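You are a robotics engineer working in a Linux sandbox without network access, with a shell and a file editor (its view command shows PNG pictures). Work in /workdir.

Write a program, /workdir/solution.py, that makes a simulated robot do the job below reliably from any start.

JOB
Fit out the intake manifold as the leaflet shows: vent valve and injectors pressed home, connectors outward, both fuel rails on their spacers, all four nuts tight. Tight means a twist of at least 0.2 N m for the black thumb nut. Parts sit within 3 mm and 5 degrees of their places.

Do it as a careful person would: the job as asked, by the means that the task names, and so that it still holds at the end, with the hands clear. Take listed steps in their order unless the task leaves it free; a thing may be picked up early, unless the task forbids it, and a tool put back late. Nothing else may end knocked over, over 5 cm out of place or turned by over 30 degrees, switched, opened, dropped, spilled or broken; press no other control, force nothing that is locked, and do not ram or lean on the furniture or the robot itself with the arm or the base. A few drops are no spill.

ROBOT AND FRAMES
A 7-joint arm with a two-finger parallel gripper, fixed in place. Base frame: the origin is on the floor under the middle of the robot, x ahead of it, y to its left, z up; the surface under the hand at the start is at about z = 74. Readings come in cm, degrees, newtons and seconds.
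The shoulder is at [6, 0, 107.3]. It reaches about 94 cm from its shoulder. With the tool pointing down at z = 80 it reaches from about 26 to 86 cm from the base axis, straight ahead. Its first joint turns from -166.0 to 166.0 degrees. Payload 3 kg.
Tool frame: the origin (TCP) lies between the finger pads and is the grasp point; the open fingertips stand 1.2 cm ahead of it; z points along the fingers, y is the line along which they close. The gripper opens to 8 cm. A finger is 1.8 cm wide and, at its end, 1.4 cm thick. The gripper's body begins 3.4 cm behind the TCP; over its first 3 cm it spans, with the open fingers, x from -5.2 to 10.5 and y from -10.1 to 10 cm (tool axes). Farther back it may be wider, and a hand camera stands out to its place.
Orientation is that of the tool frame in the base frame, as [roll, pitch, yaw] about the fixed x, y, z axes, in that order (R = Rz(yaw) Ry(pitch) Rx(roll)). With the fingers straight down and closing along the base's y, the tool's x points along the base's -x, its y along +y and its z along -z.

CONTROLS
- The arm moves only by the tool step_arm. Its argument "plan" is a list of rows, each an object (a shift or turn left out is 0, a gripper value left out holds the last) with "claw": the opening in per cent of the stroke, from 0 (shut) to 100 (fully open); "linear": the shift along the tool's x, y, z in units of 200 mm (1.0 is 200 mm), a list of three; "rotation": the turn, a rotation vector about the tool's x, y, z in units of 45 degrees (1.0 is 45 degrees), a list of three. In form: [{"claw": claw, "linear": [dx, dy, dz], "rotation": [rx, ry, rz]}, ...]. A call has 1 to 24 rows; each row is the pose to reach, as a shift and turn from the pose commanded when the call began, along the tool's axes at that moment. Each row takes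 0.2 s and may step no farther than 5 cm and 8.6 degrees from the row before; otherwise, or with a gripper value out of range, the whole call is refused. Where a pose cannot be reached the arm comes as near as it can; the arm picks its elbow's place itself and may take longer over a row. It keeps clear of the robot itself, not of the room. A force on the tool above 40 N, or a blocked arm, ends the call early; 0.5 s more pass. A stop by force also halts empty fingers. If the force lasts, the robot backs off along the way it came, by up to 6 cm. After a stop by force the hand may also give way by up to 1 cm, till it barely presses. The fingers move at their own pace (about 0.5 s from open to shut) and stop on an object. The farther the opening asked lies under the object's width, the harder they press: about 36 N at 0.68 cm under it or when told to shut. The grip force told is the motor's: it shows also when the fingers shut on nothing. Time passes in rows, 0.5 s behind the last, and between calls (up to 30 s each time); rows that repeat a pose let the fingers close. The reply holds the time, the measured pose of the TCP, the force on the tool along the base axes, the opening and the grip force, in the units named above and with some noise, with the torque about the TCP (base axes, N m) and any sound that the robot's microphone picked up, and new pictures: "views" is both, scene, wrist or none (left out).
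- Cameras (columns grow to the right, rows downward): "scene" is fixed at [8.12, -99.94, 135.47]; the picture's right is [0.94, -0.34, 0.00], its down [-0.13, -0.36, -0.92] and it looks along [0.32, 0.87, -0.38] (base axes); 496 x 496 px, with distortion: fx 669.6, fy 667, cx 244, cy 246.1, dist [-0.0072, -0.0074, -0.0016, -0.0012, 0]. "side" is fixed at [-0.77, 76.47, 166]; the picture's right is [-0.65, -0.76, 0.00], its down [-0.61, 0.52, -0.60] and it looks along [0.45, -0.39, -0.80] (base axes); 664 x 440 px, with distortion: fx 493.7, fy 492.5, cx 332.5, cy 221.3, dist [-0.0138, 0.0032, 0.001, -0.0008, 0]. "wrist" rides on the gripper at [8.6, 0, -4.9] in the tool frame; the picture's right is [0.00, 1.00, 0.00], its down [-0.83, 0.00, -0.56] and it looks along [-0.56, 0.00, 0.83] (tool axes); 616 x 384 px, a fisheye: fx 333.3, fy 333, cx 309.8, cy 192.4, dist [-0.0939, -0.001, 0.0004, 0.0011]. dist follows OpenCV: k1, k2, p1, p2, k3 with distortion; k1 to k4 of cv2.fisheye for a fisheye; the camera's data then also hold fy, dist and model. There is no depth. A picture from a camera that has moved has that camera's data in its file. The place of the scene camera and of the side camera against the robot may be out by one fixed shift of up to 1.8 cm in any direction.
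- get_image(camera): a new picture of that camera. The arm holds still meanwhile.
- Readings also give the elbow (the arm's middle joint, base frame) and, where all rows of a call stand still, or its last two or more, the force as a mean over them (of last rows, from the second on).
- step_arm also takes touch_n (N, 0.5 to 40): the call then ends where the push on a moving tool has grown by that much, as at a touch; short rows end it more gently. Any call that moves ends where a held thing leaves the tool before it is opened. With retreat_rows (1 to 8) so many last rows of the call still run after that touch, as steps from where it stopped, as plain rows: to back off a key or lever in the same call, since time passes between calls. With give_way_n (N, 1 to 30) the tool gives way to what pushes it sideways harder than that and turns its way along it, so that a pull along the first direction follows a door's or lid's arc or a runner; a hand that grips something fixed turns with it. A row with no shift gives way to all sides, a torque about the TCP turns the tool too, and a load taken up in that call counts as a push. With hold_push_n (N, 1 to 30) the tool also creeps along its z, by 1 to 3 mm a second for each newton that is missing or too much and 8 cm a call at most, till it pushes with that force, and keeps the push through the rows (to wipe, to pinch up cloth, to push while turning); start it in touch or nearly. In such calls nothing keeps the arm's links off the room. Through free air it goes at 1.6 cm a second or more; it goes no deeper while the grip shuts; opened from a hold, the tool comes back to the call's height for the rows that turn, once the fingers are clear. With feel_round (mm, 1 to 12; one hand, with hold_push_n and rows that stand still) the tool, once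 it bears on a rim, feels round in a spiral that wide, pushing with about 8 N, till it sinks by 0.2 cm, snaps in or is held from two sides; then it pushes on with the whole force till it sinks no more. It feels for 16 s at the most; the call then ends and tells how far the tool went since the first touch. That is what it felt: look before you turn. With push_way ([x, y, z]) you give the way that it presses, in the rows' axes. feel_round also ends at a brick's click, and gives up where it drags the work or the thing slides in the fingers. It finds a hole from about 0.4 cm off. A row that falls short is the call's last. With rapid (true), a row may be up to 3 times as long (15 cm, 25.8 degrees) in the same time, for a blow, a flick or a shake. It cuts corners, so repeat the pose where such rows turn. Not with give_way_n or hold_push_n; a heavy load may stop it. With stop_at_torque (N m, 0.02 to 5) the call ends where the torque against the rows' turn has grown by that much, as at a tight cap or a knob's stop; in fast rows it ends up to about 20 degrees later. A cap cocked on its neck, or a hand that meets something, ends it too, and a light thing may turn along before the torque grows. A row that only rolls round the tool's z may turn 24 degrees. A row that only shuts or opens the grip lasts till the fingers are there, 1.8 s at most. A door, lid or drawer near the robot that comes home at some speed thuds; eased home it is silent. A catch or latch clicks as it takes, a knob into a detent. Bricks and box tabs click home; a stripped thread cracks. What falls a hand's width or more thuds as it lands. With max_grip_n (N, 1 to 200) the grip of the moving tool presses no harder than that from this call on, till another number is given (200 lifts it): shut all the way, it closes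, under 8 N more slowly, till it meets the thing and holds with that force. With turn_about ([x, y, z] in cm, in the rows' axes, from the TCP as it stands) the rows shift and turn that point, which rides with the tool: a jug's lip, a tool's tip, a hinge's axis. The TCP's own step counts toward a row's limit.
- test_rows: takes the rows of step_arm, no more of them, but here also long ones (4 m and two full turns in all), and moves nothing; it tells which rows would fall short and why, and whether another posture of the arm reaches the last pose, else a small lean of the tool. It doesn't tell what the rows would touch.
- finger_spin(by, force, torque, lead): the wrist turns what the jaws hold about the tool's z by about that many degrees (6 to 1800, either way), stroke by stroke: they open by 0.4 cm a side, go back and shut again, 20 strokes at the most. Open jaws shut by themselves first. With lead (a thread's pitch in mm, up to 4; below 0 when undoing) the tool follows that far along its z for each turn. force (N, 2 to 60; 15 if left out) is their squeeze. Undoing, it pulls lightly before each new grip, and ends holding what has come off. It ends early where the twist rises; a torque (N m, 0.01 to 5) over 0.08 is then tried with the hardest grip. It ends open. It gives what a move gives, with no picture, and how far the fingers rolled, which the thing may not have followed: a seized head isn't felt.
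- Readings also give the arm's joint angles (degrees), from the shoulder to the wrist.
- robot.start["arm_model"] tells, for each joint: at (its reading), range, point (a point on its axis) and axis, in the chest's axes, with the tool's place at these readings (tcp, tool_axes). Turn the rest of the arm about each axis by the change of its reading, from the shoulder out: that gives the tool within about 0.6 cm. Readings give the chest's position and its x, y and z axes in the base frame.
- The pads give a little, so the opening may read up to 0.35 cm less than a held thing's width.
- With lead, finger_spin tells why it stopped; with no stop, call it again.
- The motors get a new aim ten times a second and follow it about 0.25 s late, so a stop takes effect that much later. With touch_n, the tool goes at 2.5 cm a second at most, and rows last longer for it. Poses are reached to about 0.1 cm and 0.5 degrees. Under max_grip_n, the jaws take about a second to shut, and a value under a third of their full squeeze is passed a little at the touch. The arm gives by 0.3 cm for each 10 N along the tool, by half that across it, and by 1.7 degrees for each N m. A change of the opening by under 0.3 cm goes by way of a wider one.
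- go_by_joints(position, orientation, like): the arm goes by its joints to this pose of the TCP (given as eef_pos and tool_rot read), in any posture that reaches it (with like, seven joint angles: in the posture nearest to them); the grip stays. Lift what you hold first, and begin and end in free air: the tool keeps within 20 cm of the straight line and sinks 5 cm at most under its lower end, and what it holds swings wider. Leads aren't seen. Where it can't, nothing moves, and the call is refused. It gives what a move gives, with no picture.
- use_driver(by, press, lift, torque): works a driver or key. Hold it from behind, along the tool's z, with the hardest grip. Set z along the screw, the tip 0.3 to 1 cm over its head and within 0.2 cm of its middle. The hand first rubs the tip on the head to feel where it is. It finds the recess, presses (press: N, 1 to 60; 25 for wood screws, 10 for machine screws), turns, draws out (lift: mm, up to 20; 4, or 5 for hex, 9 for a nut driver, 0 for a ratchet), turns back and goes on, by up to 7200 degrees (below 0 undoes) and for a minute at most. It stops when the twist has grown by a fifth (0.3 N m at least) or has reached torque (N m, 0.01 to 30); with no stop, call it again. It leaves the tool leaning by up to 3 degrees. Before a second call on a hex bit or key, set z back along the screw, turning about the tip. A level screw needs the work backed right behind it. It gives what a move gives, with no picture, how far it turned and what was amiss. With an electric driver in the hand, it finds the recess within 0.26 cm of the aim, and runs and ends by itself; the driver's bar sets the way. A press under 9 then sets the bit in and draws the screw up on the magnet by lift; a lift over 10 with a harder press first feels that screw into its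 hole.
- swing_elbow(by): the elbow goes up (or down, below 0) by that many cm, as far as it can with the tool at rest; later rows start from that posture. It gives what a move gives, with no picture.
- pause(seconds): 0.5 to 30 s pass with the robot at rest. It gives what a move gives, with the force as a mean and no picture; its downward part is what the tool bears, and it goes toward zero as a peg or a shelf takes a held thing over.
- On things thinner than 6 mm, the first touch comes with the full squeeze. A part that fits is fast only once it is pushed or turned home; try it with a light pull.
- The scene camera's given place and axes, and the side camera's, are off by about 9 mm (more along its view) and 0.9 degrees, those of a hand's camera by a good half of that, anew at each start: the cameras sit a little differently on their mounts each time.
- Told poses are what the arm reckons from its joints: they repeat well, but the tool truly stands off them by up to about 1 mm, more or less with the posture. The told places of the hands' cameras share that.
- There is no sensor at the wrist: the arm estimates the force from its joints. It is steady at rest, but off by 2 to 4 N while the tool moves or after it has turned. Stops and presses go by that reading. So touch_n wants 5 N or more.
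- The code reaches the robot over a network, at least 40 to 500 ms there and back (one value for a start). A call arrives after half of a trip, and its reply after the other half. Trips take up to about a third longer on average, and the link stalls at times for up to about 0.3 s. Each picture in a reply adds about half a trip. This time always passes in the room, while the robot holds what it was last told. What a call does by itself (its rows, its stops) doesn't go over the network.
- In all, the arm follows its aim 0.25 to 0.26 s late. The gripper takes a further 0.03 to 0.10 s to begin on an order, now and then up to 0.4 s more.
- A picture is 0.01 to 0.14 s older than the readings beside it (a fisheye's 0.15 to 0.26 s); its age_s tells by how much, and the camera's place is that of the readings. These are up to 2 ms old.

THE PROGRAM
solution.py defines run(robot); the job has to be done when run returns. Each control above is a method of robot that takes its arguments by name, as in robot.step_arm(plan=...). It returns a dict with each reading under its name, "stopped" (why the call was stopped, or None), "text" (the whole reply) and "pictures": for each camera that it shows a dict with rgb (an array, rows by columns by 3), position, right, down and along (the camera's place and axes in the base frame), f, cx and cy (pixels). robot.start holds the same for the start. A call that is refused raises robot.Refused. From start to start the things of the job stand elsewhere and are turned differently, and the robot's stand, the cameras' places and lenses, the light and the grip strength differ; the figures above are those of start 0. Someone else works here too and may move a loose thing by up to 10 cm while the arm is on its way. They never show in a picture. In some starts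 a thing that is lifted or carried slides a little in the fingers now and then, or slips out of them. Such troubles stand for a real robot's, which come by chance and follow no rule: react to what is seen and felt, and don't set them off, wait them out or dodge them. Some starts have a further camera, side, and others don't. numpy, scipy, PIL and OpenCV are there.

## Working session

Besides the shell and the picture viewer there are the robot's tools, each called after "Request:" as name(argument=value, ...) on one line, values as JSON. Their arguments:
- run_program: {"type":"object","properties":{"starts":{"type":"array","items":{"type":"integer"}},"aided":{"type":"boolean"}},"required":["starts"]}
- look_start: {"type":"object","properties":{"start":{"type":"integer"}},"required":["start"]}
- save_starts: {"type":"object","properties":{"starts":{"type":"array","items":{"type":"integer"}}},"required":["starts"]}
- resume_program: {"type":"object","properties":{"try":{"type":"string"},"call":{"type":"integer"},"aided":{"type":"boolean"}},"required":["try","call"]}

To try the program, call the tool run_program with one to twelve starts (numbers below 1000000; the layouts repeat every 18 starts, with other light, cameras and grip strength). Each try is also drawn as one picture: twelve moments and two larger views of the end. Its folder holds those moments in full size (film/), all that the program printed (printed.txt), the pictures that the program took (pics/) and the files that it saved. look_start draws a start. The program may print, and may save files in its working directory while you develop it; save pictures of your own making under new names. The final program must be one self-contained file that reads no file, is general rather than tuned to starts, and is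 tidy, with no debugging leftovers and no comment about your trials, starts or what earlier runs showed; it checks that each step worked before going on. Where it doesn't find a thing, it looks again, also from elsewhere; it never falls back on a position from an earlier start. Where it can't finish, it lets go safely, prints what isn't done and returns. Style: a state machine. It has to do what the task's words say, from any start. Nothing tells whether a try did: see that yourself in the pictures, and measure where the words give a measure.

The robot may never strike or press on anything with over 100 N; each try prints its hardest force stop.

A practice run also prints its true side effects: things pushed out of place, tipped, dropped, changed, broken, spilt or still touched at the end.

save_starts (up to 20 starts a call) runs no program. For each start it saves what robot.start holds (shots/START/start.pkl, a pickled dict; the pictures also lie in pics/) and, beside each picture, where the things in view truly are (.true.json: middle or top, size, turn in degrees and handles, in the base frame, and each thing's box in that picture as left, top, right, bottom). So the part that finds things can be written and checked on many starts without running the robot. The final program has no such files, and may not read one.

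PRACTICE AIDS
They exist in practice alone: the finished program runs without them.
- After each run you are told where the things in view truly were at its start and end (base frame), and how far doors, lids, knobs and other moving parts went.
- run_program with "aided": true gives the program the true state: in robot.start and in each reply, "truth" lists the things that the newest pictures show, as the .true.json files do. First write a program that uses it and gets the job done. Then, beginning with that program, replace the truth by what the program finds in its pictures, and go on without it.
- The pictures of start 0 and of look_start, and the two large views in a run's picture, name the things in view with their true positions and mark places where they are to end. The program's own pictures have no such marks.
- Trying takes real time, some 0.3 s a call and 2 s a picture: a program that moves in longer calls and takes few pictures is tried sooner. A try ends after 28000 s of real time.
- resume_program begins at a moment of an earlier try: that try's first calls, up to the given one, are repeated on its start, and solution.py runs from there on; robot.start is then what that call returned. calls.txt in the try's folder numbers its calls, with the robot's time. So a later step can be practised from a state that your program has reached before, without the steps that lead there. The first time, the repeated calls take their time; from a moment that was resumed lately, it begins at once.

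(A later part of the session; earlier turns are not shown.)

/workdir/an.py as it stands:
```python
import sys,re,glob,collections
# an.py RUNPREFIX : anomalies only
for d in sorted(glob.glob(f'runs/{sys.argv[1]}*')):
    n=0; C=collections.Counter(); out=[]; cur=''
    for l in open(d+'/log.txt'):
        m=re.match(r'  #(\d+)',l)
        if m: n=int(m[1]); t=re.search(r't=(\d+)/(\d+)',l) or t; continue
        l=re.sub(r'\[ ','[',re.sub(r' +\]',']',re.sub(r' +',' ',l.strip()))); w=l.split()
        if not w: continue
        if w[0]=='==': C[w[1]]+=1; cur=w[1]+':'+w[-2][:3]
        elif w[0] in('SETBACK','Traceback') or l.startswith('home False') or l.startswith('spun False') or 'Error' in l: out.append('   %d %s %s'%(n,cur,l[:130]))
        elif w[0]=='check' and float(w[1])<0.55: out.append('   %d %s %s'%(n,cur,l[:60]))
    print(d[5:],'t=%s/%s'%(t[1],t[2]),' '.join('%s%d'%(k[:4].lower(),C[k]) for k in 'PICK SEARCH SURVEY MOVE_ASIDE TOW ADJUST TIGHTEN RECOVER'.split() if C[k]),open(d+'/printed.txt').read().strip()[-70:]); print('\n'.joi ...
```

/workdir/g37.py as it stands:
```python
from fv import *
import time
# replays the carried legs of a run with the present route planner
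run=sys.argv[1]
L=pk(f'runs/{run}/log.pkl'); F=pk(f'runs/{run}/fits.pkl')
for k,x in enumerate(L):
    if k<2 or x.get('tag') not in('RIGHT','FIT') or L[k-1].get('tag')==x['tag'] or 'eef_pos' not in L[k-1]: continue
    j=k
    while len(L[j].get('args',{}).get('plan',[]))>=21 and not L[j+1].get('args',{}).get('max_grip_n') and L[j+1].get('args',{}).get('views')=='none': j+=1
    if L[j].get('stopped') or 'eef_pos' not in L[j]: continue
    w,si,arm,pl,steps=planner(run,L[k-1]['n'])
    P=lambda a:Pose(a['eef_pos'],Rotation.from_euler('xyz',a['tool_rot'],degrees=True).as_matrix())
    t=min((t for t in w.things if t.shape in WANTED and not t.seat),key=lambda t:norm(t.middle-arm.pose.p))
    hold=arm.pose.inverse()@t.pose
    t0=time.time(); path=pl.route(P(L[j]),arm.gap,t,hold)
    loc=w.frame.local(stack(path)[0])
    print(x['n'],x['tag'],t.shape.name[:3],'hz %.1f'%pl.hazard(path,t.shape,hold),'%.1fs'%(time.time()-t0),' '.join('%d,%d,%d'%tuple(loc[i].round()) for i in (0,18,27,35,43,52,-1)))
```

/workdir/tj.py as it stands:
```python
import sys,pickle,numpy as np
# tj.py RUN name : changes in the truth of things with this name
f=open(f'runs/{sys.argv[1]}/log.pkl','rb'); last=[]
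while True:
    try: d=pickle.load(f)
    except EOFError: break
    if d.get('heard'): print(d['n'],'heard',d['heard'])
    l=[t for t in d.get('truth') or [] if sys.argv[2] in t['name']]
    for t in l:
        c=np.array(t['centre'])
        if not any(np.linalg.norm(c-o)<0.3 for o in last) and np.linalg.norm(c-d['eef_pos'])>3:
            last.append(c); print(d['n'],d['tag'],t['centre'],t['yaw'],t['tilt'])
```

Request:
run_program(starts=[186,187,188,189,190,191,192,179], aided=true)

```text
start 186: the program ran to its end; ended at 2695 s after 750 calls; force stops 0; side effects: none; picture: runs/037_start186/film.png
truly, at the start (base frame, cm): rail spacer middle [55.5, 5.9, 75.5], turned 46.0 degrees; rail spacer middle [55.2, -21.3, 75.5], turned -106.0 degrees; rail spacer middle [55.1, 10.7, 75.5], turned -74.0 degrees; rail spacer middle [42.7, -10.7, 76.3], turned 109.0 degrees; fuel rail middle [63.3, 36.9, 75.2], turned -91.0 degrees; fuel rail middle [60.9, -7.9, 75.2], turned -89.0 degrees; fuel injector middle [26.2, 27.3, 74.9], turned -174.0 degrees; fuel injector middle [24.2, 47.7, 74.9], turned 65.0 degrees; fuel injector middle [20.4, 28.6, 74.9], turned 67.0 degrees; fuel injector middle [32.8, 36.8, 75.5], turned -106.0 degrees; fuel injector middle [46.5, 57.4, 74.9], turned -143.0 degrees; fuel injector middle [57.1, 19.5, 74.9], turned 162.0 degrees; fuel injector middle [54.9, 56.3, 74.9], turned -73.0 degrees; fuel injector middle [48.6, 40.1, 76.8], turned -174.0 degrees; black thumb nut middle [23.2, -6.3, 74.8], turned -52.0 degrees; black thumb nut middle [22.0, -16.8, 74.8], turned -64.0 degrees
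truly, at the end (base frame, cm): rail spacer middle [48.8, 2.8, 84.5], turned 39.0 degrees; rail spacer middle [33.2, 2.8, 84.5], turned -69.0 degrees; rail spacer middle [33.2, 25.2, 84.5], turned 5.0 degrees; rail spacer middle [48.8, 25.1, 84.5], turned 179.0 degrees; fuel rail middle [32.0, 14.0, 85.6], turned -90.0 degrees; fuel rail middle [50.1, 14.0, 85.6], turned 90.0 degrees; fuel injector middle [30.0, 8.4, 82.3], turned -90.0 degrees; fuel injector middle [52.0, 19.6, 82.3], turned 88.0 degrees; fuel injector middle [52.0, -2.8, 82.3], turned 90.0 degrees; fuel injector middle [30.0, 30.8, 82.3], turned -90.0 degrees; fuel injector middle [52.0, 30.8, 82.3], turned 90.0 degrees; fuel injector middle [30.0, -2.8, 82.3], turned -90.0 degrees; fuel injector middle [30.0, 19.6, 82.3], turned -90.0 degrees; fuel injector middle [52.0, 8.4, 82.3], turned 90.0 degrees; black thumb nut middle [33.2, 2.8, 87.6], turned -7.0 degrees; black thumb nut middle [33.2, 25.2, 87.6], turned -4.0 degrees
The manifold is fitted out.

start 187: the program ran to its end; ended at 1416 s after 468 calls; force stops 0; side effects: im spacer on the floor; picture: runs/037_start187/film.png
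truly, at the start (base frame, cm): rail spacer middle [76.5, 45.4, 75.5], turned 50.0 degrees; rail spacer middle [57.8, 30.5, 76.3], turned 118.0 degrees; rail spacer middle [49.0, 61.5, 75.5], turned -169.0 degrees; rail spacer middle [53.0, 5.9, 75.5], turned -142.0 degrees; fuel rail middle [29.2, 77.2, 75.2], turned -56.0 degrees; fuel rail middle [65.6, 40.9, 75.2], turned -45.0 degrees; fuel injector middle [-5.0, 68.7, 74.9], turned -32.0 degrees; fuel injector middle [6.4, 74.9, 74.9], turned 137.0 degrees; fuel injector middle [9.9, 47.1, 74.9], turned -179.0 degrees; fuel injector middle [12.1, 43.8, 74.9], turned 157.0 degrees; fuel injector middle [18.0, 36.4, 74.9], turned -21.0 degrees; fuel injector middle [0.5, 52.4, 74.9], turned 134.0 degrees; fuel injector middle [22.1, 76.8, 75.7], turned -46.0 degrees; fuel injector middle [22.7, 66.8, 75.5], turned -20.0 degrees; black thumb nut middle [61.5, 24.8, 75.6], turned 149.0 degrees; black thumb nut middle [47.0, 6.1, 74.8], turned -176.0 degrees
truly, at the end (base frame, cm): rail spacer middle [26.0, 21.4, 0.8], turned -30.0 degrees; rail spacer middle [46.7, 43.6, 84.5], turned 133.0 degrees; rail spacer middle [30.8, 59.4, 84.5], turned -151.0 degrees; rail spacer middle [35.6, 32.5, 84.5], turned -96.0 degrees; fuel rail middle [29.2, 77.2, 75.2], turned -56.0 degrees; fuel rail middle [65.6, 40.9, 75.2], turned -45.0 degrees; fuel injector middle [21.5, 42.1, 82.3], turned -45.0 degrees; fuel injector middle [29.2, 65.6, 82.3], turned 137.0 degrees; fuel injector middle [29.4, 34.2, 82.3], turned -45.0 degrees; fuel injector middle [52.9, 41.9, 82.3], turned 135.0 degrees; fuel injector middle [37.3, 26.3, 82.3], turned -45.0 degrees; fuel injector middle [37.1, 57.7, 82.3], turned 133.0 degrees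; fuel injector middle [45.0, 49.8, 82.3], turned 134.0 degrees; fuel injector middle [13.6, 50.0, 82.3], turned -45.0 degrees; black thumb nut middle [61.5, 24.8, 75.6], turned 149.0 degrees; black thumb nut middle [47.0, 6.1, 74.8], turned -176.0 degrees
Not done: 1 x spacer, 2 x fuel rail, 4 x nut

start 188: the program ran to its end; ended at 2350 s after 687 calls; force stops 0; side effects: none; picture: runs/037_start188/film.png
truly, at the start (base frame, cm): rail spacer middle [87.6, -2.6, 75.5], turned 100.0 degrees; rail spacer middle [81.6, 9.4, 75.5], turned 96.0 degrees; rail spacer middle [63.7, 27.9, 75.5], turned -18.0 degrees; rail spacer middle [78.7, 14.2, 75.5], turned 152.0 degrees; fuel rail middle [53.8, 48.2, 75.2], turned -45.0 degrees; fuel rail middle [84.6, 15.6, 75.2], turned -44.0 degrees; fuel injector middle [26.8, 47.4, 74.9], turned -142.0 degrees; fuel injector middle [39.2, 52.9, 74.9], turned -175.0 degrees; fuel injector middle [19.8, 42.6, 74.9], turned 143.0 degrees; fuel injector middle [35.3, 15.8, 74.9], turned 74.0 degrees; fuel injector middle [18.5, 29.3, 74.9], turned 87.0 degrees; fuel injector middle [54.9, 38.0, 74.9], turned -170.0 degrees; fuel injector middle [45.5, 43.7, 74.9], turned -34.0 degrees; fuel injector middle [26.5, 56.8, 74.9], turned 30.0 degrees; black thumb nut middle [41.6, 8.1, 74.8], turned 118.0 degrees; black thumb nut middle [65.8, -5.6, 75.6], turned 153.0 degrees
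truly, at the end (base frame, cm): rail spacer middle [56.8, 4.2, 84.5], turned 109.0 degrees; rail spacer middle [67.9, 15.3, 84.5], turned 100.0 degrees; rail spacer middle [52.0, 31.0, 84.5], turned -11.0 degrees; rail spacer middle [41.0, 20.1, 84.5], turned -173.0 degrees; fuel rail middle [60.8, 24.1, 85.6], turned 135.0 degrees; fuel rail middle [48.0, 11.3, 85.6], turned -45.0 degrees; fuel injector middle [58.5, -2.0, 82.3], turned -45.0 degrees; fuel injector middle [74.1, 13.6, 82.3], turned 135.0 degrees; fuel injector middle [58.3, 29.4, 82.3], turned 135.0 degrees; fuel injector middle [50.6, 5.9, 82.3], turned -45.0 degrees; fuel injector middle [66.2, 21.5, 82.3], turned 135.0 degrees; fuel injector middle [50.4, 37.3, 82.3], turned 135.0 degrees; fuel injector middle [34.8, 21.7, 82.3], turned -45.0 degrees; fuel injector middle [42.7, 13.8, 82.3], turned -45.0 degrees; black thumb nut middle [41.0, 20.1, 87.6], turned -163.0 degrees; black thumb nut middle [56.8, 4.2, 87.6], turned 147.0 degrees
The manifold is fitted out.

start 189: the program ran to its end; ended at 2282 s after 654 calls; force stops 0; side effects: none; picture: runs/037_start189/film.png
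truly, at the start (base frame, cm): rail spacer middle [59.2, 39.4, 75.5], turned 82.0 degrees; rail spacer middle [65.0, 17.6, 76.3], turned 135.0 degrees; rail spacer middle [84.6, 31.4, 75.5], turned 155.0 degrees; rail spacer middle [85.3, 12.2, 75.5], turned 131.0 degrees; fuel rail middle [46.3, 63.0, 75.2], turned -45.0 degrees; fuel rail middle [78.3, 30.1, 75.2], turned -45.0 degrees; fuel injector middle [13.7, 41.8, 74.9], turned 66.0 degrees; fuel injector middle [23.1, 31.2, 74.9], turned 176.0 degrees; fuel injector middle [37.7, 61.7, 74.9], turned -114.0 degrees; fuel injector middle [16.6, 36.1, 74.9], turned 21.0 degrees; fuel injector middle [12.4, 57.4, 74.9], turned 117.0 degrees; fuel injector middle [20.6, 65.5, 74.9], turned 153.0 degrees; fuel injector middle [47.7, 52.9, 74.9], turned 51.0 degrees; fuel injector middle [46.1, 73.9, 74.9], turned 42.0 degrees; black thumb nut middle [39.6, 14.0, 74.8], turned 116.0 degrees; black thumb nut middle [47.1, 8.4, 74.8], turned -178.0 degrees
truly, at the end (base frame, cm): rail spacer middle [44.9, 45.2, 84.5], turned 157.0 degrees; rail spacer middle [60.8, 29.4, 84.5], turned 169.0 degrees; rail spacer middle [49.7, 18.4, 84.5], turned 156.0 degrees; rail spacer middle [34.0, 34.2, 84.5], turned 177.0 degrees; fuel rail middle [53.8, 38.2, 85.6], turned 135.0 degrees; fuel rail middle [41.0, 25.5, 85.6], turned -45.0 degrees; fuel injector middle [43.5, 20.1, 82.3], turned -45.0 degrees; fuel injector middle [67.0, 27.8, 82.3], turned 135.0 degrees; fuel injector middle [51.2, 43.6, 82.3], turned 135.0 degrees; fuel injector middle [51.4, 12.2, 82.3], turned -45.0 degrees; fuel injector middle [27.7, 35.9, 82.3], turned -47.0 degrees; fuel injector middle [35.6, 28.0, 82.3], turned -45.0 degrees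; fuel injector middle [59.1, 35.7, 82.3], turned 135.0 degrees; fuel injector middle [43.3, 51.5, 82.3], turned 135.0 degrees; black thumb nut middle [34.0, 34.2, 87.6], turned 118.0 degrees; black thumb nut middle [49.8, 18.4, 87.6], turned -166.0 degrees
The manifold is fitted out.

start 190: the program ran to its end; ended at 2738 s after 755 calls; force stops 0; side effects: none; picture: runs/037_start190/film.png
truly, at the start (base frame, cm): rail spacer middle [38.8, -29.1, 75.5], turned -103.0 degrees; rail spacer middle [45.3, -53.8, 76.3], turned -66.0 degrees; rail spacer middle [58.9, -42.4, 75.5], turned -53.0 degrees; rail spacer middle [56.0, -71.7, 75.5], turned 167.0 degrees; fuel rail middle [75.5, 9.4, 75.2], turned -94.0 degrees; fuel rail middle [76.3, -49.2, 75.2], turned -90.0 degrees; fuel injector middle [48.2, 23.9, 74.9], turned 100.0 degrees; fuel injector middle [58.2, 21.5, 74.9], turned 51.0 degrees; fuel injector middle [65.9, 3.3, 74.9], turned 131.0 degrees; fuel injector middle [40.8, 15.0, 74.9], turned 169.0 degrees; fuel injector middle [40.6, 0.7, 74.9], turned 163.0 degrees; fuel injector middle [89.2, 7.3, 74.9], turned -20.0 degrees; fuel injector middle [69.7, 23.1, 74.9], turned 84.0 degrees; fuel injector middle [37.8, 5.6, 74.9], turned -5.0 degrees; black thumb nut middle [66.1, -60.1, 74.8], turned 91.0 degrees; black thumb nut middle [68.3, -47.1, 74.8], turned 52.0 degrees
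truly, at the end (base frame, cm): rail spacer middle [48.2, -32.1, 84.5], turned -90.0 degrees; rail spacer middle [63.7, -32.1, 84.5], turned 24.0 degrees; rail spacer middle [63.9, -9.8, 84.5], turned -10.0 degrees; rail spacer middle [48.3, -9.8, 84.5], turned 175.0 degrees; fuel rail middle [65.1, -21.0, 85.6], turned 90.0 degrees; fuel rail middle [46.9, -21.0, 85.6], turned -90.0 degrees; fuel injector middle [67.0, -4.2, 82.3], turned 90.0 degrees; fuel injector middle [67.0, -26.6, 82.3], turned 90.0 degrees; fuel injector middle [67.0, -15.4, 82.3], turned 90.0 degrees; fuel injector middle [45.0, -15.4, 82.3], turned -90.0 degrees; fuel injector middle [45.0, -37.8, 82.3], turned -90.0 degrees; fuel injector middle [45.0, -4.2, 82.3], turned -90.0 degrees; fuel injector middle [67.0, -37.7, 82.3], turned 92.0 degrees; fuel injector middle [45.0, -26.6, 82.3], turned -90.0 degrees; black thumb nut middle [63.8, -9.8, 87.6], turned 100.0 degrees; black thumb nut middle [63.8, -32.2, 87.6], turned 28.0 degrees
The manifold is fitted out.

start 191: the program ran to its end; ended at 2785 s after 848 calls; force stops 0; side effects: none; picture: runs/037_start191/film.png
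truly, at the start (base frame, cm): rail spacer middle [39.6, -36.1, 75.5], turned -109.0 degrees; rail spacer middle [36.7, -13.1, 75.5], turned 47.0 degrees; rail spacer middle [19.3, -25.8, 75.5], turned 23.0 degrees; rail spacer middle [29.8, -38.0, 76.3], turned -115.0 degrees; fuel rail middle [86.5, -16.2, 75.2], turned 48.0 degrees; fuel rail middle [48.1, -51.8, 75.2], turned -134.0 degrees; fuel injector middle [84.3, 16.0, 74.9], turned -77.0 degrees; fuel injector middle [61.9, 15.8, 74.9], turned 13.0 degrees; fuel injector middle [88.5, 6.9, 74.9], turned -67.0 degrees; fuel injector middle [65.5, -0.3, 77.3], turned -69.0 degrees; fuel injector middle [59.6, 8.3, 75.5], turned 162.0 degrees; fuel injector middle [49.6, -1.0, 74.9], turned 175.0 degrees; fuel injector middle [81.2, -8.2, 74.9], turned -52.0 degrees; fuel injector middle [76.6, 21.5, 74.9], turned 39.0 degrees; black thumb nut middle [29.8, -58.2, 74.8], turned 67.0 degrees; black thumb nut middle [10.1, -44.0, 74.8], turned -132.0 degrees
truly, at the end (base frame, cm): rail spacer middle [50.7, -32.5, 84.5], turned -38.0 degrees; rail spacer middle [39.7, -21.4, 84.5], turned -64.0 degrees; rail spacer middle [66.5, -16.6, 84.5], turned 62.0 degrees; rail spacer middle [55.5, -5.7, 84.5], turned -53.0 degrees; fuel rail middle [46.6, -12.7, 85.6], turned -135.0 degrees; fuel rail middle [59.5, -25.5, 85.6], turned 45.0 degrees; fuel injector middle [57.1, 0.6, 82.3], turned -136.0 degrees; fuel injector middle [49.0, -38.8, 82.3], turned 43.0 degrees; fuel injector middle [64.8, -23.0, 82.3], turned 43.0 degrees; fuel injector middle [56.9, -30.8, 82.3], turned 46.0 degrees; fuel injector middle [41.3, -15.2, 82.3], turned -135.0 degrees; fuel injector middle [72.7, -15.0, 82.3], turned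 46.0 degrees; fuel injector middle [49.2, -7.3, 82.3], turned -135.0 degrees; fuel injector middle [33.4, -23.2, 82.3], turned -135.0 degrees; black thumb nut middle [66.5, -16.7, 87.6], turned 103.0 degrees; black thumb nut middle [55.4, -5.7, 87.6], turned -84.0 degrees
The manifold is fitted out.

start 192: the program ran to its end; ended at 2465 s after 683 calls; force stops 0; side effects: none; picture: runs/037_start192/film.png
truly, at the start (base frame, cm): rail spacer middle [62.0, 14.7, 76.3], turned -139.0 degrees; rail spacer middle [65.9, -3.7, 75.5], turned 137.0 degrees; rail spacer middle [67.0, 13.8, 76.3], turned 132.0 degrees; rail spacer middle [59.0, 6.0, 76.3], turned 45.0 degrees; fuel rail middle [40.8, 62.9, 75.2], turned -47.0 degrees; fuel rail middle [77.4, 21.5, 75.2], turned 138.0 degrees; fuel injector middle [15.0, 30.2, 74.9], turned 140.0 degrees; fuel injector middle [31.5, 61.4, 74.9], turned 56.0 degrees; fuel injector middle [22.5, 32.3, 76.9], turned 129.0 degrees; fuel injector middle [3.6, 43.7, 74.9], turned 167.0 degrees; fuel injector middle [14.7, 60.2, 74.9], turned -130.0 degrees; fuel injector middle [6.9, 61.7, 74.9], turned 117.0 degrees; fuel injector middle [13.8, 37.2, 74.9], turned -106.0 degrees; fuel injector middle [42.6, 53.8, 75.4], turned 100.0 degrees; black thumb nut middle [61.6, -5.1, 74.8], turned 38.0 degrees; black thumb nut middle [52.7, -5.3, 74.8], turned 125.0 degrees
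truly, at the end (base frame, cm): rail spacer middle [53.8, 29.4, 84.5], turned -132.0 degrees; rail spacer middle [26.9, 34.2, 84.5], turned -158.0 degrees; rail spacer middle [37.9, 45.2, 84.5], turned 175.0 degrees; rail spacer middle [42.7, 18.4, 84.5], turned 68.0 degrees; fuel rail middle [33.9, 25.4, 85.6], turned -45.0 degrees; fuel rail middle [46.7, 38.2, 85.6], turned 135.0 degrees; fuel injector middle [44.2, 43.6, 82.3], turned 136.0 degrees; fuel injector middle [60.0, 27.7, 82.3], turned 134.0 degrees; fuel injector middle [52.0, 35.7, 82.3], turned 137.0 degrees; fuel injector middle [44.4, 12.2, 82.3], turned -45.0 degrees; fuel injector middle [28.6, 28.0, 82.3], turned -45.0 degrees; fuel injector middle [20.7, 35.9, 82.3], turned -46.0 degrees; fuel injector middle [36.2, 51.5, 82.3], turned 135.0 degrees; fuel injector middle [36.5, 20.1, 82.3], turned -45.0 degrees; black thumb nut middle [37.9, 45.2, 87.6], turned 86.0 degrees; black thumb nut middle [53.7, 29.4, 87.6], turned 152.0 degrees
The manifold is fitted out.

start 179: the program ran to its end; ended at 2397 s after 713 calls; force stops 0; side effects: none; picture: runs/037_start179/film.png
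truly, at the start (base frame, cm): rail spacer middle [65.5, -22.1, 75.5], turned 162.0 degrees; rail spacer middle [65.6, 0.8, 75.5], turned 77.0 degrees; rail spacer middle [33.7, -25.5, 75.5], turned 180.0 degrees; rail spacer middle [65.6, -26.9, 75.5], turned -105.0 degrees; fuel rail middle [72.2, 26.8, 75.2], turned -90.0 degrees; fuel rail middle [71.5, -17.0, 75.2], turned -91.0 degrees; fuel injector middle [58.8, 27.1, 74.9], turned 84.0 degrees; fuel injector middle [32.7, 13.2, 75.5], turned -172.0 degrees; fuel injector middle [32.4, 32.0, 74.9], turned 71.0 degrees; fuel injector middle [63.8, 49.3, 74.9], turned 39.0 degrees; fuel injector middle [52.9, 42.8, 74.9], turned 112.0 degrees; fuel injector middle [83.2, 32.7, 74.9], turned -48.0 degrees; fuel injector middle [62.9, 37.2, 74.9], turned 1.0 degrees; fuel injector middle [65.3, 26.7, 74.9], turned -2.0 degrees; black thumb nut middle [64.3, -31.6, 74.8], turned 29.0 degrees; black thumb nut middle [60.5, -37.9, 74.8], turned -113.0 degrees
truly, at the end (base frame, cm): rail spacer middle [43.2, -7.2, 84.5], turned -179.0 degrees; rail spacer middle [58.8, -7.2, 84.5], turned 77.0 degrees; rail spacer middle [43.2, 15.2, 84.5], turned -99.0 degrees; rail spacer middle [58.8, 15.1, 84.5], turned -52.0 degrees; fuel rail middle [42.0, 4.0, 85.6], turned -90.0 degrees; fuel rail middle [60.1, 4.0, 85.6], turned 90.0 degrees; fuel injector middle [40.0, -12.8, 82.3], turned -90.0 degrees; fuel injector middle [40.0, -1.6, 82.3], turned -90.0 degrees; fuel injector middle [62.0, 9.6, 82.3], turned 90.0 degrees; fuel injector middle [62.0, 20.8, 82.3], turned 90.0 degrees; fuel injector middle [40.0, 20.8, 82.3], turned -92.0 degrees; fuel injector middle [62.0, -1.6, 82.3], turned 90.0 degrees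; fuel injector middle [40.0, 9.6, 82.3], turned -90.0 degrees; fuel injector middle [62.0, -12.8, 82.3], turned 90.0 degrees; black thumb nut middle [58.8, -7.2, 87.6], turned 19.0 degrees; black thumb nut middle [43.2, -7.2, 87.6], turned -119.0 degrees
The manifold is fitted out.
```

```bash
cd /workdir && python3 an.py 037 | grep -v "spun False [0-9.]* None" | cut -c1-220; python3 dr.py 010 > tmp/drops.txt; grep ^037 tmp/drops.txt | cut -c1-200; python3 g37.py 037_start187 | tail -6; wc -l tmp/drops.txt
```

```text
037_start179 t=2397/2350 pick24 sear5 surv1 move4 adju2 tigh8 reco1 The manifold is fitted out.
   55 PICK:inj SETBACK the fingers did not get hold of the injector
037_start186 t=2695/2596 pick25 sear6 surv1 move4 adju2 tigh8 reco2 The manifold is fitted out.
   61 RIGHT:inj SETBACK the injector slipped out
   168 RIGHT:inj SETBACK the injector is about to roll out of the fingers
037_start187 t=1416/1554 pick18 sear6 surv4 move3 adju1 reco2 Not done: 1 x spacer, 2 x fuel rail, 4 x nut
   20 PICK:inj SETBACK the fingers did not get hold of the injector
   371 PICK:spa SETBACK the fingers did not get hold of the spacer
   414 CHECK:spa check 0.03 [0. 0. 0.] [0. 0. 0.] at [-11.2 -7.8 10.5] t0
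   437 CHECK:spa check 0.03 [0. 0. 0.] [0. 0. 0.] at [-11.2 -7.8 10.5] t0
   453 CHECK:spa check 0.03 [0. 0. 0.] [0. 0. 0.] at [-11.2 -7.8 10.5] t0
037_start188 t=2350/2281 pick24 sear5 surv1 move5 tigh8 reco1 The manifold is fitted out.
   216 FIT:inj SETBACK the injector has shifted in the fingers
037_start189 t=2282/2187 pick22 sear3 surv1 move3 tigh8 The manifold is fitted out.
037_start190 t=2738/2748 pick26 sear7 surv1 move5 adju1 tigh8 reco2 The manifold is fitted out.
   193 FIT:inj SETBACK the injector slipped out
   197 CHECK:inj check 0.23 [-0.27 -0.44 0.75] [1.5 10.1 126.7] at [-6.3 9.6 
   373 FIT:spa home False [0.02 -0.07 4.5]
   379 FIT:spa home False [0. 0.02 4.48]
   385 FIT:spa home False [-0.05 0.01 4.5]
   448 RIGHT:spa SETBACK the spacer slipped out
037_start191 t=2785/2736 pick31 sear12 surv1 move6 adju2 tigh8 reco6 The manifold is fitted out.
   168 PICK:inj SETBACK the injector slipped out
   272 RIGHT:inj SETBACK the injector slipped out
   304 RIGHT:inj SETBACK the injector slipped out
   334 RIGHT:inj SETBACK the injector slipped out
   371 RIGHT:inj SETBACK the injector slipped out
   390 FIT:inj SETBACK the injector slipped out
037_start192 t=2464/2500 pick23 sear4 surv1 move2 adju2 tigh8 reco3 The manifold is fitted out.
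   58 PICK:inj SETBACK the fingers did not get hold of the injector
   85 CHECK:inj SETBACK out of reach, approached as far as the arm can
   295 PICK:inj SETBACK the fingers did not get hold of the injector
037_start186 61 RIGHT injector g33 from [-23.6  -9.1   6.1] stop [-23.3  -0.9  13.8] -> (array([-22.7, -11.2,   1.7]), 90)
037_start190 193 FIT injector g40 from [ 0.5 16.1 10.6] stop [-5.4 11.2 13. ] -> (array([-5.2, 18.5,  0.9]), 90)
037_start190 448 RIGHT spacer g43 from [50.7  0.   5.2] stop [23.2 -0.1 11.3] -> (array([26.3,  0.3,  2.3]), 0)
037_start191 168 PICK injector g37 from [-46.3  -2.9   1.8] stop [-46.3  -2.9   4.8] -> (array([-47.1,  -3.2,   0.8]), 90)
037_start191 272 RIGHT injector g37 from [-44.6 -10.3   4.4] stop [-32.4   8.1   4.7] -> (array([-37.9,   1.5,   1.9]), 96)
037_start191 304 RIGHT injector g0 from [21.3 -1.2  8.2] stop [21.3 -1.2  8.2] -> (array([23. ,  1.3,  0.8]), 90)
037_start191 334 RIGHT injector g0 from [21.2 -2.7  7.7] stop [21.3 -2.6  7.7] -> (array([22.5, -5.1,  0.8]), 90)
037_start191 371 RIGHT injector g0 from [22.4 -0.7 11.4] stop [22.4 -0.7 11.5] -> (array([28.5, -6.8,  1.6]), 90)
037_start191 390 FIT injector g37 from [22.1 -1.  11.8] stop [-4.1 18.1 10.3] -> (array([-0.5, 20.5,  0.8]), 90)
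318 FIT inj hz 3.1 1.3s 22,-1,12 22,10,11 18,18,11 8,18,11 -3,18,9 -14,18,10 -17,11,13
341 FIT spa hz 4.3 1.2s 28,5,6 26,0,10 21,0,13 17,0,13 13,0,13 11,3,17 11,8,19
356 FIT spa hz 4.2 1.1s 0,22,5 -3,22,8 -7,22,8 -10,22,9 -11,18,12 -11,12,18 -11,8,19
381 FIT spa hz 5.1 0.9s 42,-14,5 36,-9,5 29,-3,7 23,0,12 17,0,13 11,-1,15 11,-8,19
398 RIGHT spa hz 1.9 0.6s 40,33,6 36,32,7 32,28,7 29,23,5 26,17,7 23,8,9 21,0,10
404 FIT spa hz 7.8 1.3s 22,0,10 16,0,14 8,0,18 2,0,17 -5,0,14 -11,-2,16 -11,-8,19
98 tmp/drops.txt
```

```bash
cd /workdir && python3 ls.py 037_start187 392:418 v | cut -c1-260 | grep -v "go_by" | head -90; python3 tj.py 037_start187 spacer | tail -8
```

```text
  #392 4P p=[80.54 38.9 82.11] F=[1.3 .9 .4] gap=2.95/0
confirm 3 .88 [.06 38.62] at [39.8 33.7 1.5] t0 TRUE [.02 .03 .01] t0 y51.0/7
grasp c8.1 w1.6/3.0 True [39.7 33.4 2.9] h-105 p49 r0
  #393 4 p=[80.26 38.82 81.45] F=[1.5 1.5 -.7] gap=2.95/0
  #394 15 {touch_n: 7} p=[84.92 41.48 76.93] F=[-.6 -1.1 .3] gap=2.95/0
  #395 1 {max_grip_n: 3} p=[84.91 41.49 76.93] F=[-.4 -1.3 .3] gap=1.56/6
  #396 1 {max_grip_n: 200} p=[84.91 41.5 76.93] F=[-.4 -1.4 .3] gap=1.45/45
  #397 4 p=[84.94 41.45 79.87] F=[-1.0 -.6 .0] gap=1.45/45
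== RIGHT spacer t=1100
  #398 24 p=[65.65 39.9 80.44] F=[-1.9 -4.0 -2.1] gap=1.45/45
  #399 18 p=[48.27 30.81 84.33] F=[-2.2 -6.2 2.1] gap=1.45/45
  #400 3 {max_grip_n: 3} p=[48.27 30.82 84.33] F=[-2.4 -6.2 2.3] gap=1.54/6
  #401 11 {touch_n: 14} p=[48.28 30.84 80.79] F=[-.1 1.3 -.2] gap=1.54/6
  #402 1 {max_grip_n: 200} p=[48.28 30.84 80.79] F=[.1 1.3 -.1] gap=1.45/45
  #403 7P p=[48.87 30.28 84.31] F=[.5 .8 -1.0] gap=1.45/45
hold .64 [.13 .05 .54] slant -36.4 [.3 8.39] at [22.5 . 9.] t36 TRUE [-.52 -.09 -.06] t50 y165.0/107
== FIT spacer t=1119
placing c1.1 [-11.18 -7.8 9.] [-10.8 -7.9 11.8] h-6 p36 r0
  #404 22 p=[21.92 49.85 92.91] F=[.6 1.6 1.0] gap=1.45/45
  #405 3 p=[20.11 48.0 93.51] F=[.8 1.8 .9] gap=1.45/45
  #406 5P p=[20.06 47.93 92.07] F=[.3 1.3 3.0] gap=1.45/45
hold .71 [.22 .06 .45] slant -36.4 [.13 .18] at [-11.2 -7.8 16.9] t0 TRUE [-.59 -.05 -.02] t14 y150.0/105
line up [-.01 . .] [.12 .18]
  #407 3 p=[20.08 47.96 91.54] F=[-.4 1.0 2.7] gap=1.45/45
line err [.04 .02 .08] [-.09 -.23 .27]
  #408 11 {touch_n: 5} p=[20.08 47.95 91.5] F=[.0 -.1 .3] gap=1.45/45 row 2: TOUCH aske
  #409 4 {hold_push_n: 8 feel_round: 4 push_way: [-.5906056676199254 -.0028168171556140487 .8069553958654304]} p=[20.63 46.83 84.5] F=[2.1 -2.5 1.8] gap=1.45/44 {the to
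felt
  #410 6 {touch_n: 8} p=[20.57 46.97 85.67] F=[-.4 .0 -2.1] gap=1.45/45
home True [.53 -.97 .01]
  #411 1 p=[20.57 46.97 85.66] F=[-.4 .2 -2.1] gap=2.35/0
  #412 4 p=[22.53 44.46 90.15] F=[.5 -.3 -3.5] gap=2.35/0 {heard: thud thud}
== CHECK spacer t=1146
  #413 21P p=[18.62 44.54 94.76] F=[1.4 .6 -6.5] gap=8.01/0
  #414 10P p=[20.99 52.67 94.58] F=[1.2 3.8 -2.9] gap=8.01/0
check .03 [. . .] [. . .] at [-11.2 -7.8 10.5] t0
== SEARCH spacer t=1154
  #415 14P p=[18.68 48.39 96.7] F=[-.6 .6 -3.2] gap=8.01/0
  #417 5P p=[20.65 47.6 96.76] F=[.8 3.6 -6.4] gap=8.01/0
  #418 11P p=[20.11 43.97 107.32] F=[1.4 4.5 -5.8] gap=8.01/0
362 FIT [30.8, 59.4, 84.5] -151.0 0
366 PICK [77.2, 45.1, 75.5] 50.0 0
367 PICK [85.2, 41.6, 75.5] 51.0 0
388 FIT [35.6, 32.5, 84.5] -96.0 0
411 FIT [-4.5, 25.6, 22.2] 105.0 132
412 heard thud, thud
412 FIT [7.7, 32.0, 0.8] 150.0 90
413 CHECK [26.0, 21.4, 0.8] -30.0 90
```

```bash
cd /workdir && python3 ls.py 037_start190 356:387 v | cut -c1-220 | grep -v "go_by" | head -70; python3 ls.py 037_start191 272:392 | cut -c1-600
```

```text
  #356 3 p=[67.02 -4.65 83.7] F=[-3.5 2.3 9.3] gap=3.44/40
  #357 3 p=[67.02 -4.65 83.7] F=[-4.3 2.3 11.2] gap=3.44/40
home True [. -.13 .03] snap
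  #358 1 p=[67.02 -4.65 83.69] F=[.4 1.7 -1.5] gap=4.34/0
  #359 4 p=[66.96 -4.49 88.54] F=[1.4 .4 -1.5] gap=4.34/0
== CHECK injector t=1058
  #360 16P p=[62.86 -4.04 92.67] F=[2.9 5.7 .2] gap=8.00/0
  #361 11P p=[71.35 -4.6 92.61] F=[-.4 8.2 -1.5] gap=8.00/0
check .68 [-.06 .11 -.1] [.4 .4 .5] at [-16.8 11.1 8.2] t1 TRUE [.06 .01 -.03] t0 y90.0/-89
== CHOOSE injector t=1066
== PICK spacer t=1066
  #362 17P p=[59.91 -43.7 86.36] F=[1.2 10.1 1.1] gap=8.00/0
confirm 3 .80 [.05 3.56] at [21.4 2.9 1.5] t1 TRUE [-.04 .02 .02] t0 y-53.0/9
grasp c2.9 w1.6/3.0 True [21.8 2.9 2.2] h0 p19 r1
  #363 11 p=[58.72 -45.23 82.85] F=[2.8 11.5 1.1] gap=2.96/0
  #364 15 {touch_n: 7} p=[58.91 -42.84 76.31] F=[-.5 -.1 -1.4] gap=2.96/0
  #365 1 {max_grip_n: 3} p=[58.87 -42.85 76.3] F=[.4 -.3 -.7] gap=1.56/5
  #366 1 {max_grip_n: 200} p=[58.87 -42.85 76.29] F=[.6 -.4 -.6] gap=1.52/43
  #367 4 p=[58.74 -43.88 79.11] F=[.2 -.1 -1.4] gap=1.52/42
== RIGHT spacer t=1085
== FIT spacer t=1085
placing c0.3 [11.18 7.8 9.] [11.6 8. 11.3] h21 p20 r0
  #368 18 p=[63.94 -32.68 92.98] F=[-1.5 -1.0 -1.8] gap=1.50/43
  #369 5P p=[63.93 -32.68 91.5] F=[-1.2 -.8 -.5] gap=1.50/43
hold .80 [-.75 -.07 1.12] slant -9.6 [1.45 11.14] at [11.8 8. 15.3] t11 TRUE [.91 .13 -.61] t1 y-35.0/26
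line up [.05 .01 .] [1.7 10.57]
  #370 6P p=[63.64 -31.69 92.83] F=[-1.5 -1.3 -1.5] gap=1.50/43
hold .92 [-.75 -.06 1.15] slant -9.5 [.03 .47] at [11.2 7.9 16.6] t0 TRUE [.88 .01 -.59] t11 y-34.0/26
line up [.05 .02 -.] [.03 .44]
  #371 3 p=[63.64 -31.7 92.48] F=[.3 -.9 -.5] gap=1.50/43
line err [.02 -.03 -.01] [.03 -.37 .08]
  #372 11 {touch_n: 5} p=[63.63 -31.73 91.18] F=[-.4 -.2 2.6] gap=1.50/43
  #373 16 {touch_n: 8} p=[63.64 -31.74 91.19] F=[-.8 .6 1.3] gap=1.50/43 row 3: TOUCH aske
home False [.02 -.07 4.5]
  #374 7 p=[63.61 -31.72 94.35] F=[-.8 .3 .2] gap=1.50/43
placing c0.1 [11.18 7.8 9.] [10.8 7.4 12.7] h55 p9 r0
  #375 6 p=[63.27 -31.86 94.3] F=[-1.7 -1.9 -1.2] gap=1.50/43
  #376 5P p=[63.31 -31.84 92.82] F=[-1.4 -2.1 -1.0] gap=1.50/44
hold .91 [-.76 -.03 1.16] slant -9.5 [.06 .56] at [11.1 7.8 16.6] t0 TRUE [.92 .02 -.61] t11 y-1.0/60
line up [.05 .03 -.01] [.03 .55]
  #377 3 p=[63.29 -31.87 92.41] F=[-2.2 -1.1 .3] gap=1.50/43
line err [-.05 -.02 -.08] [.22 .1 -.41]
  #378 11 {touch_n: 5} p=[63.33 -31.82 91.17] F=[.0 1.0 3.0] gap=1.50/43
  #379 16 {touch_n: 8} p=[63.34 -31.83 91.17] F=[-.2 -1.1 .8] gap=1.50/43 row 3: TOUCH aske
home False [. .02 4.48]
  #380 7 p=[63.29 -31.78 94.34] F=[-.2 -1.2 -.1] gap=1.50/43
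placing c0.1 [11.18 7.8 9.] [11.1 7.2 12.7] h85 p9 r0
  #381 6 p=[63.14 -32.08 94.32] F=[-.3 -2.2 -.8] gap=1.50/43
  #382 5P p=[63.14 -32.13 92.81] F=[1.1 -2.4 .2] gap=1.50/43
hold .93 [-.74 -.05 1.14] slant -9.4 [.05 .56] at [11.2 7.8 16.6] t1 TRUE [.9 .06 -.6] t11 y29.0/90
line up [.03 .01 -.01] [.06 .55]
  #383 3 p=[63.15 -32.09 92.45] F=[-.7 -2.4 -.4] gap=1.50/43
line err [-.07 .03 -.02] [.08 -.03 -.15]
  #384 11 {touch_n: 5} p=[63.17 -32.11 91.17] F=[-.5 .3 -.2] gap=1.50/43 row 10: TOUCH ask
  #385 16 {touch_n: 8} p=[63.17 -32.11 91.17] F=[.7 -.6 .5] gap=1.50/43 row 3: TOUCH aske
home False [-.05 .01 4.5]
  #386 7 p=[63.17 -32.11 94.36] F=[1.2 -.9 -.6] gap=1.50/43
== MOVE_ASIDE spacer t=1128
  #387 24 p=[73.79 2.28 81.65] F=[1.1 .5 .5] gap=1.48/43
 | SETBACK the injector slipped out SEARCH
278 inj .70[-27.6 12.2 .9] t90 c9.1 p0 MOVE_ASIDE SEARCH
291 inj .72[-44.1 -10. .7] t91 c1.8 p0 | SETBACK the injector slipped out SEARCH
309 inj .73[23. 1.3 .9] t90 c9.9 p29 MOVE_ASIDE SEARCH
323 inj .64[50. -1.9 .9] t91 c2.2 p0 | SETBACK the injector slipped out SEARCH
339 inj .72[22.5 -5.1 .8] t90 c13.8 p-19 MOVE_ASIDE SEARCH
354 inj .74[49.9 -3.7 .7] t91 c1.7 p0 H.72/-21 | SETBACK the injector slipped out SEARCH
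377 inj .69[28.5 -6.8 1.7] t90 c4.6 p39 H.74/9 >c1.0 | SETBACK the injector slipped out SEARCH
```

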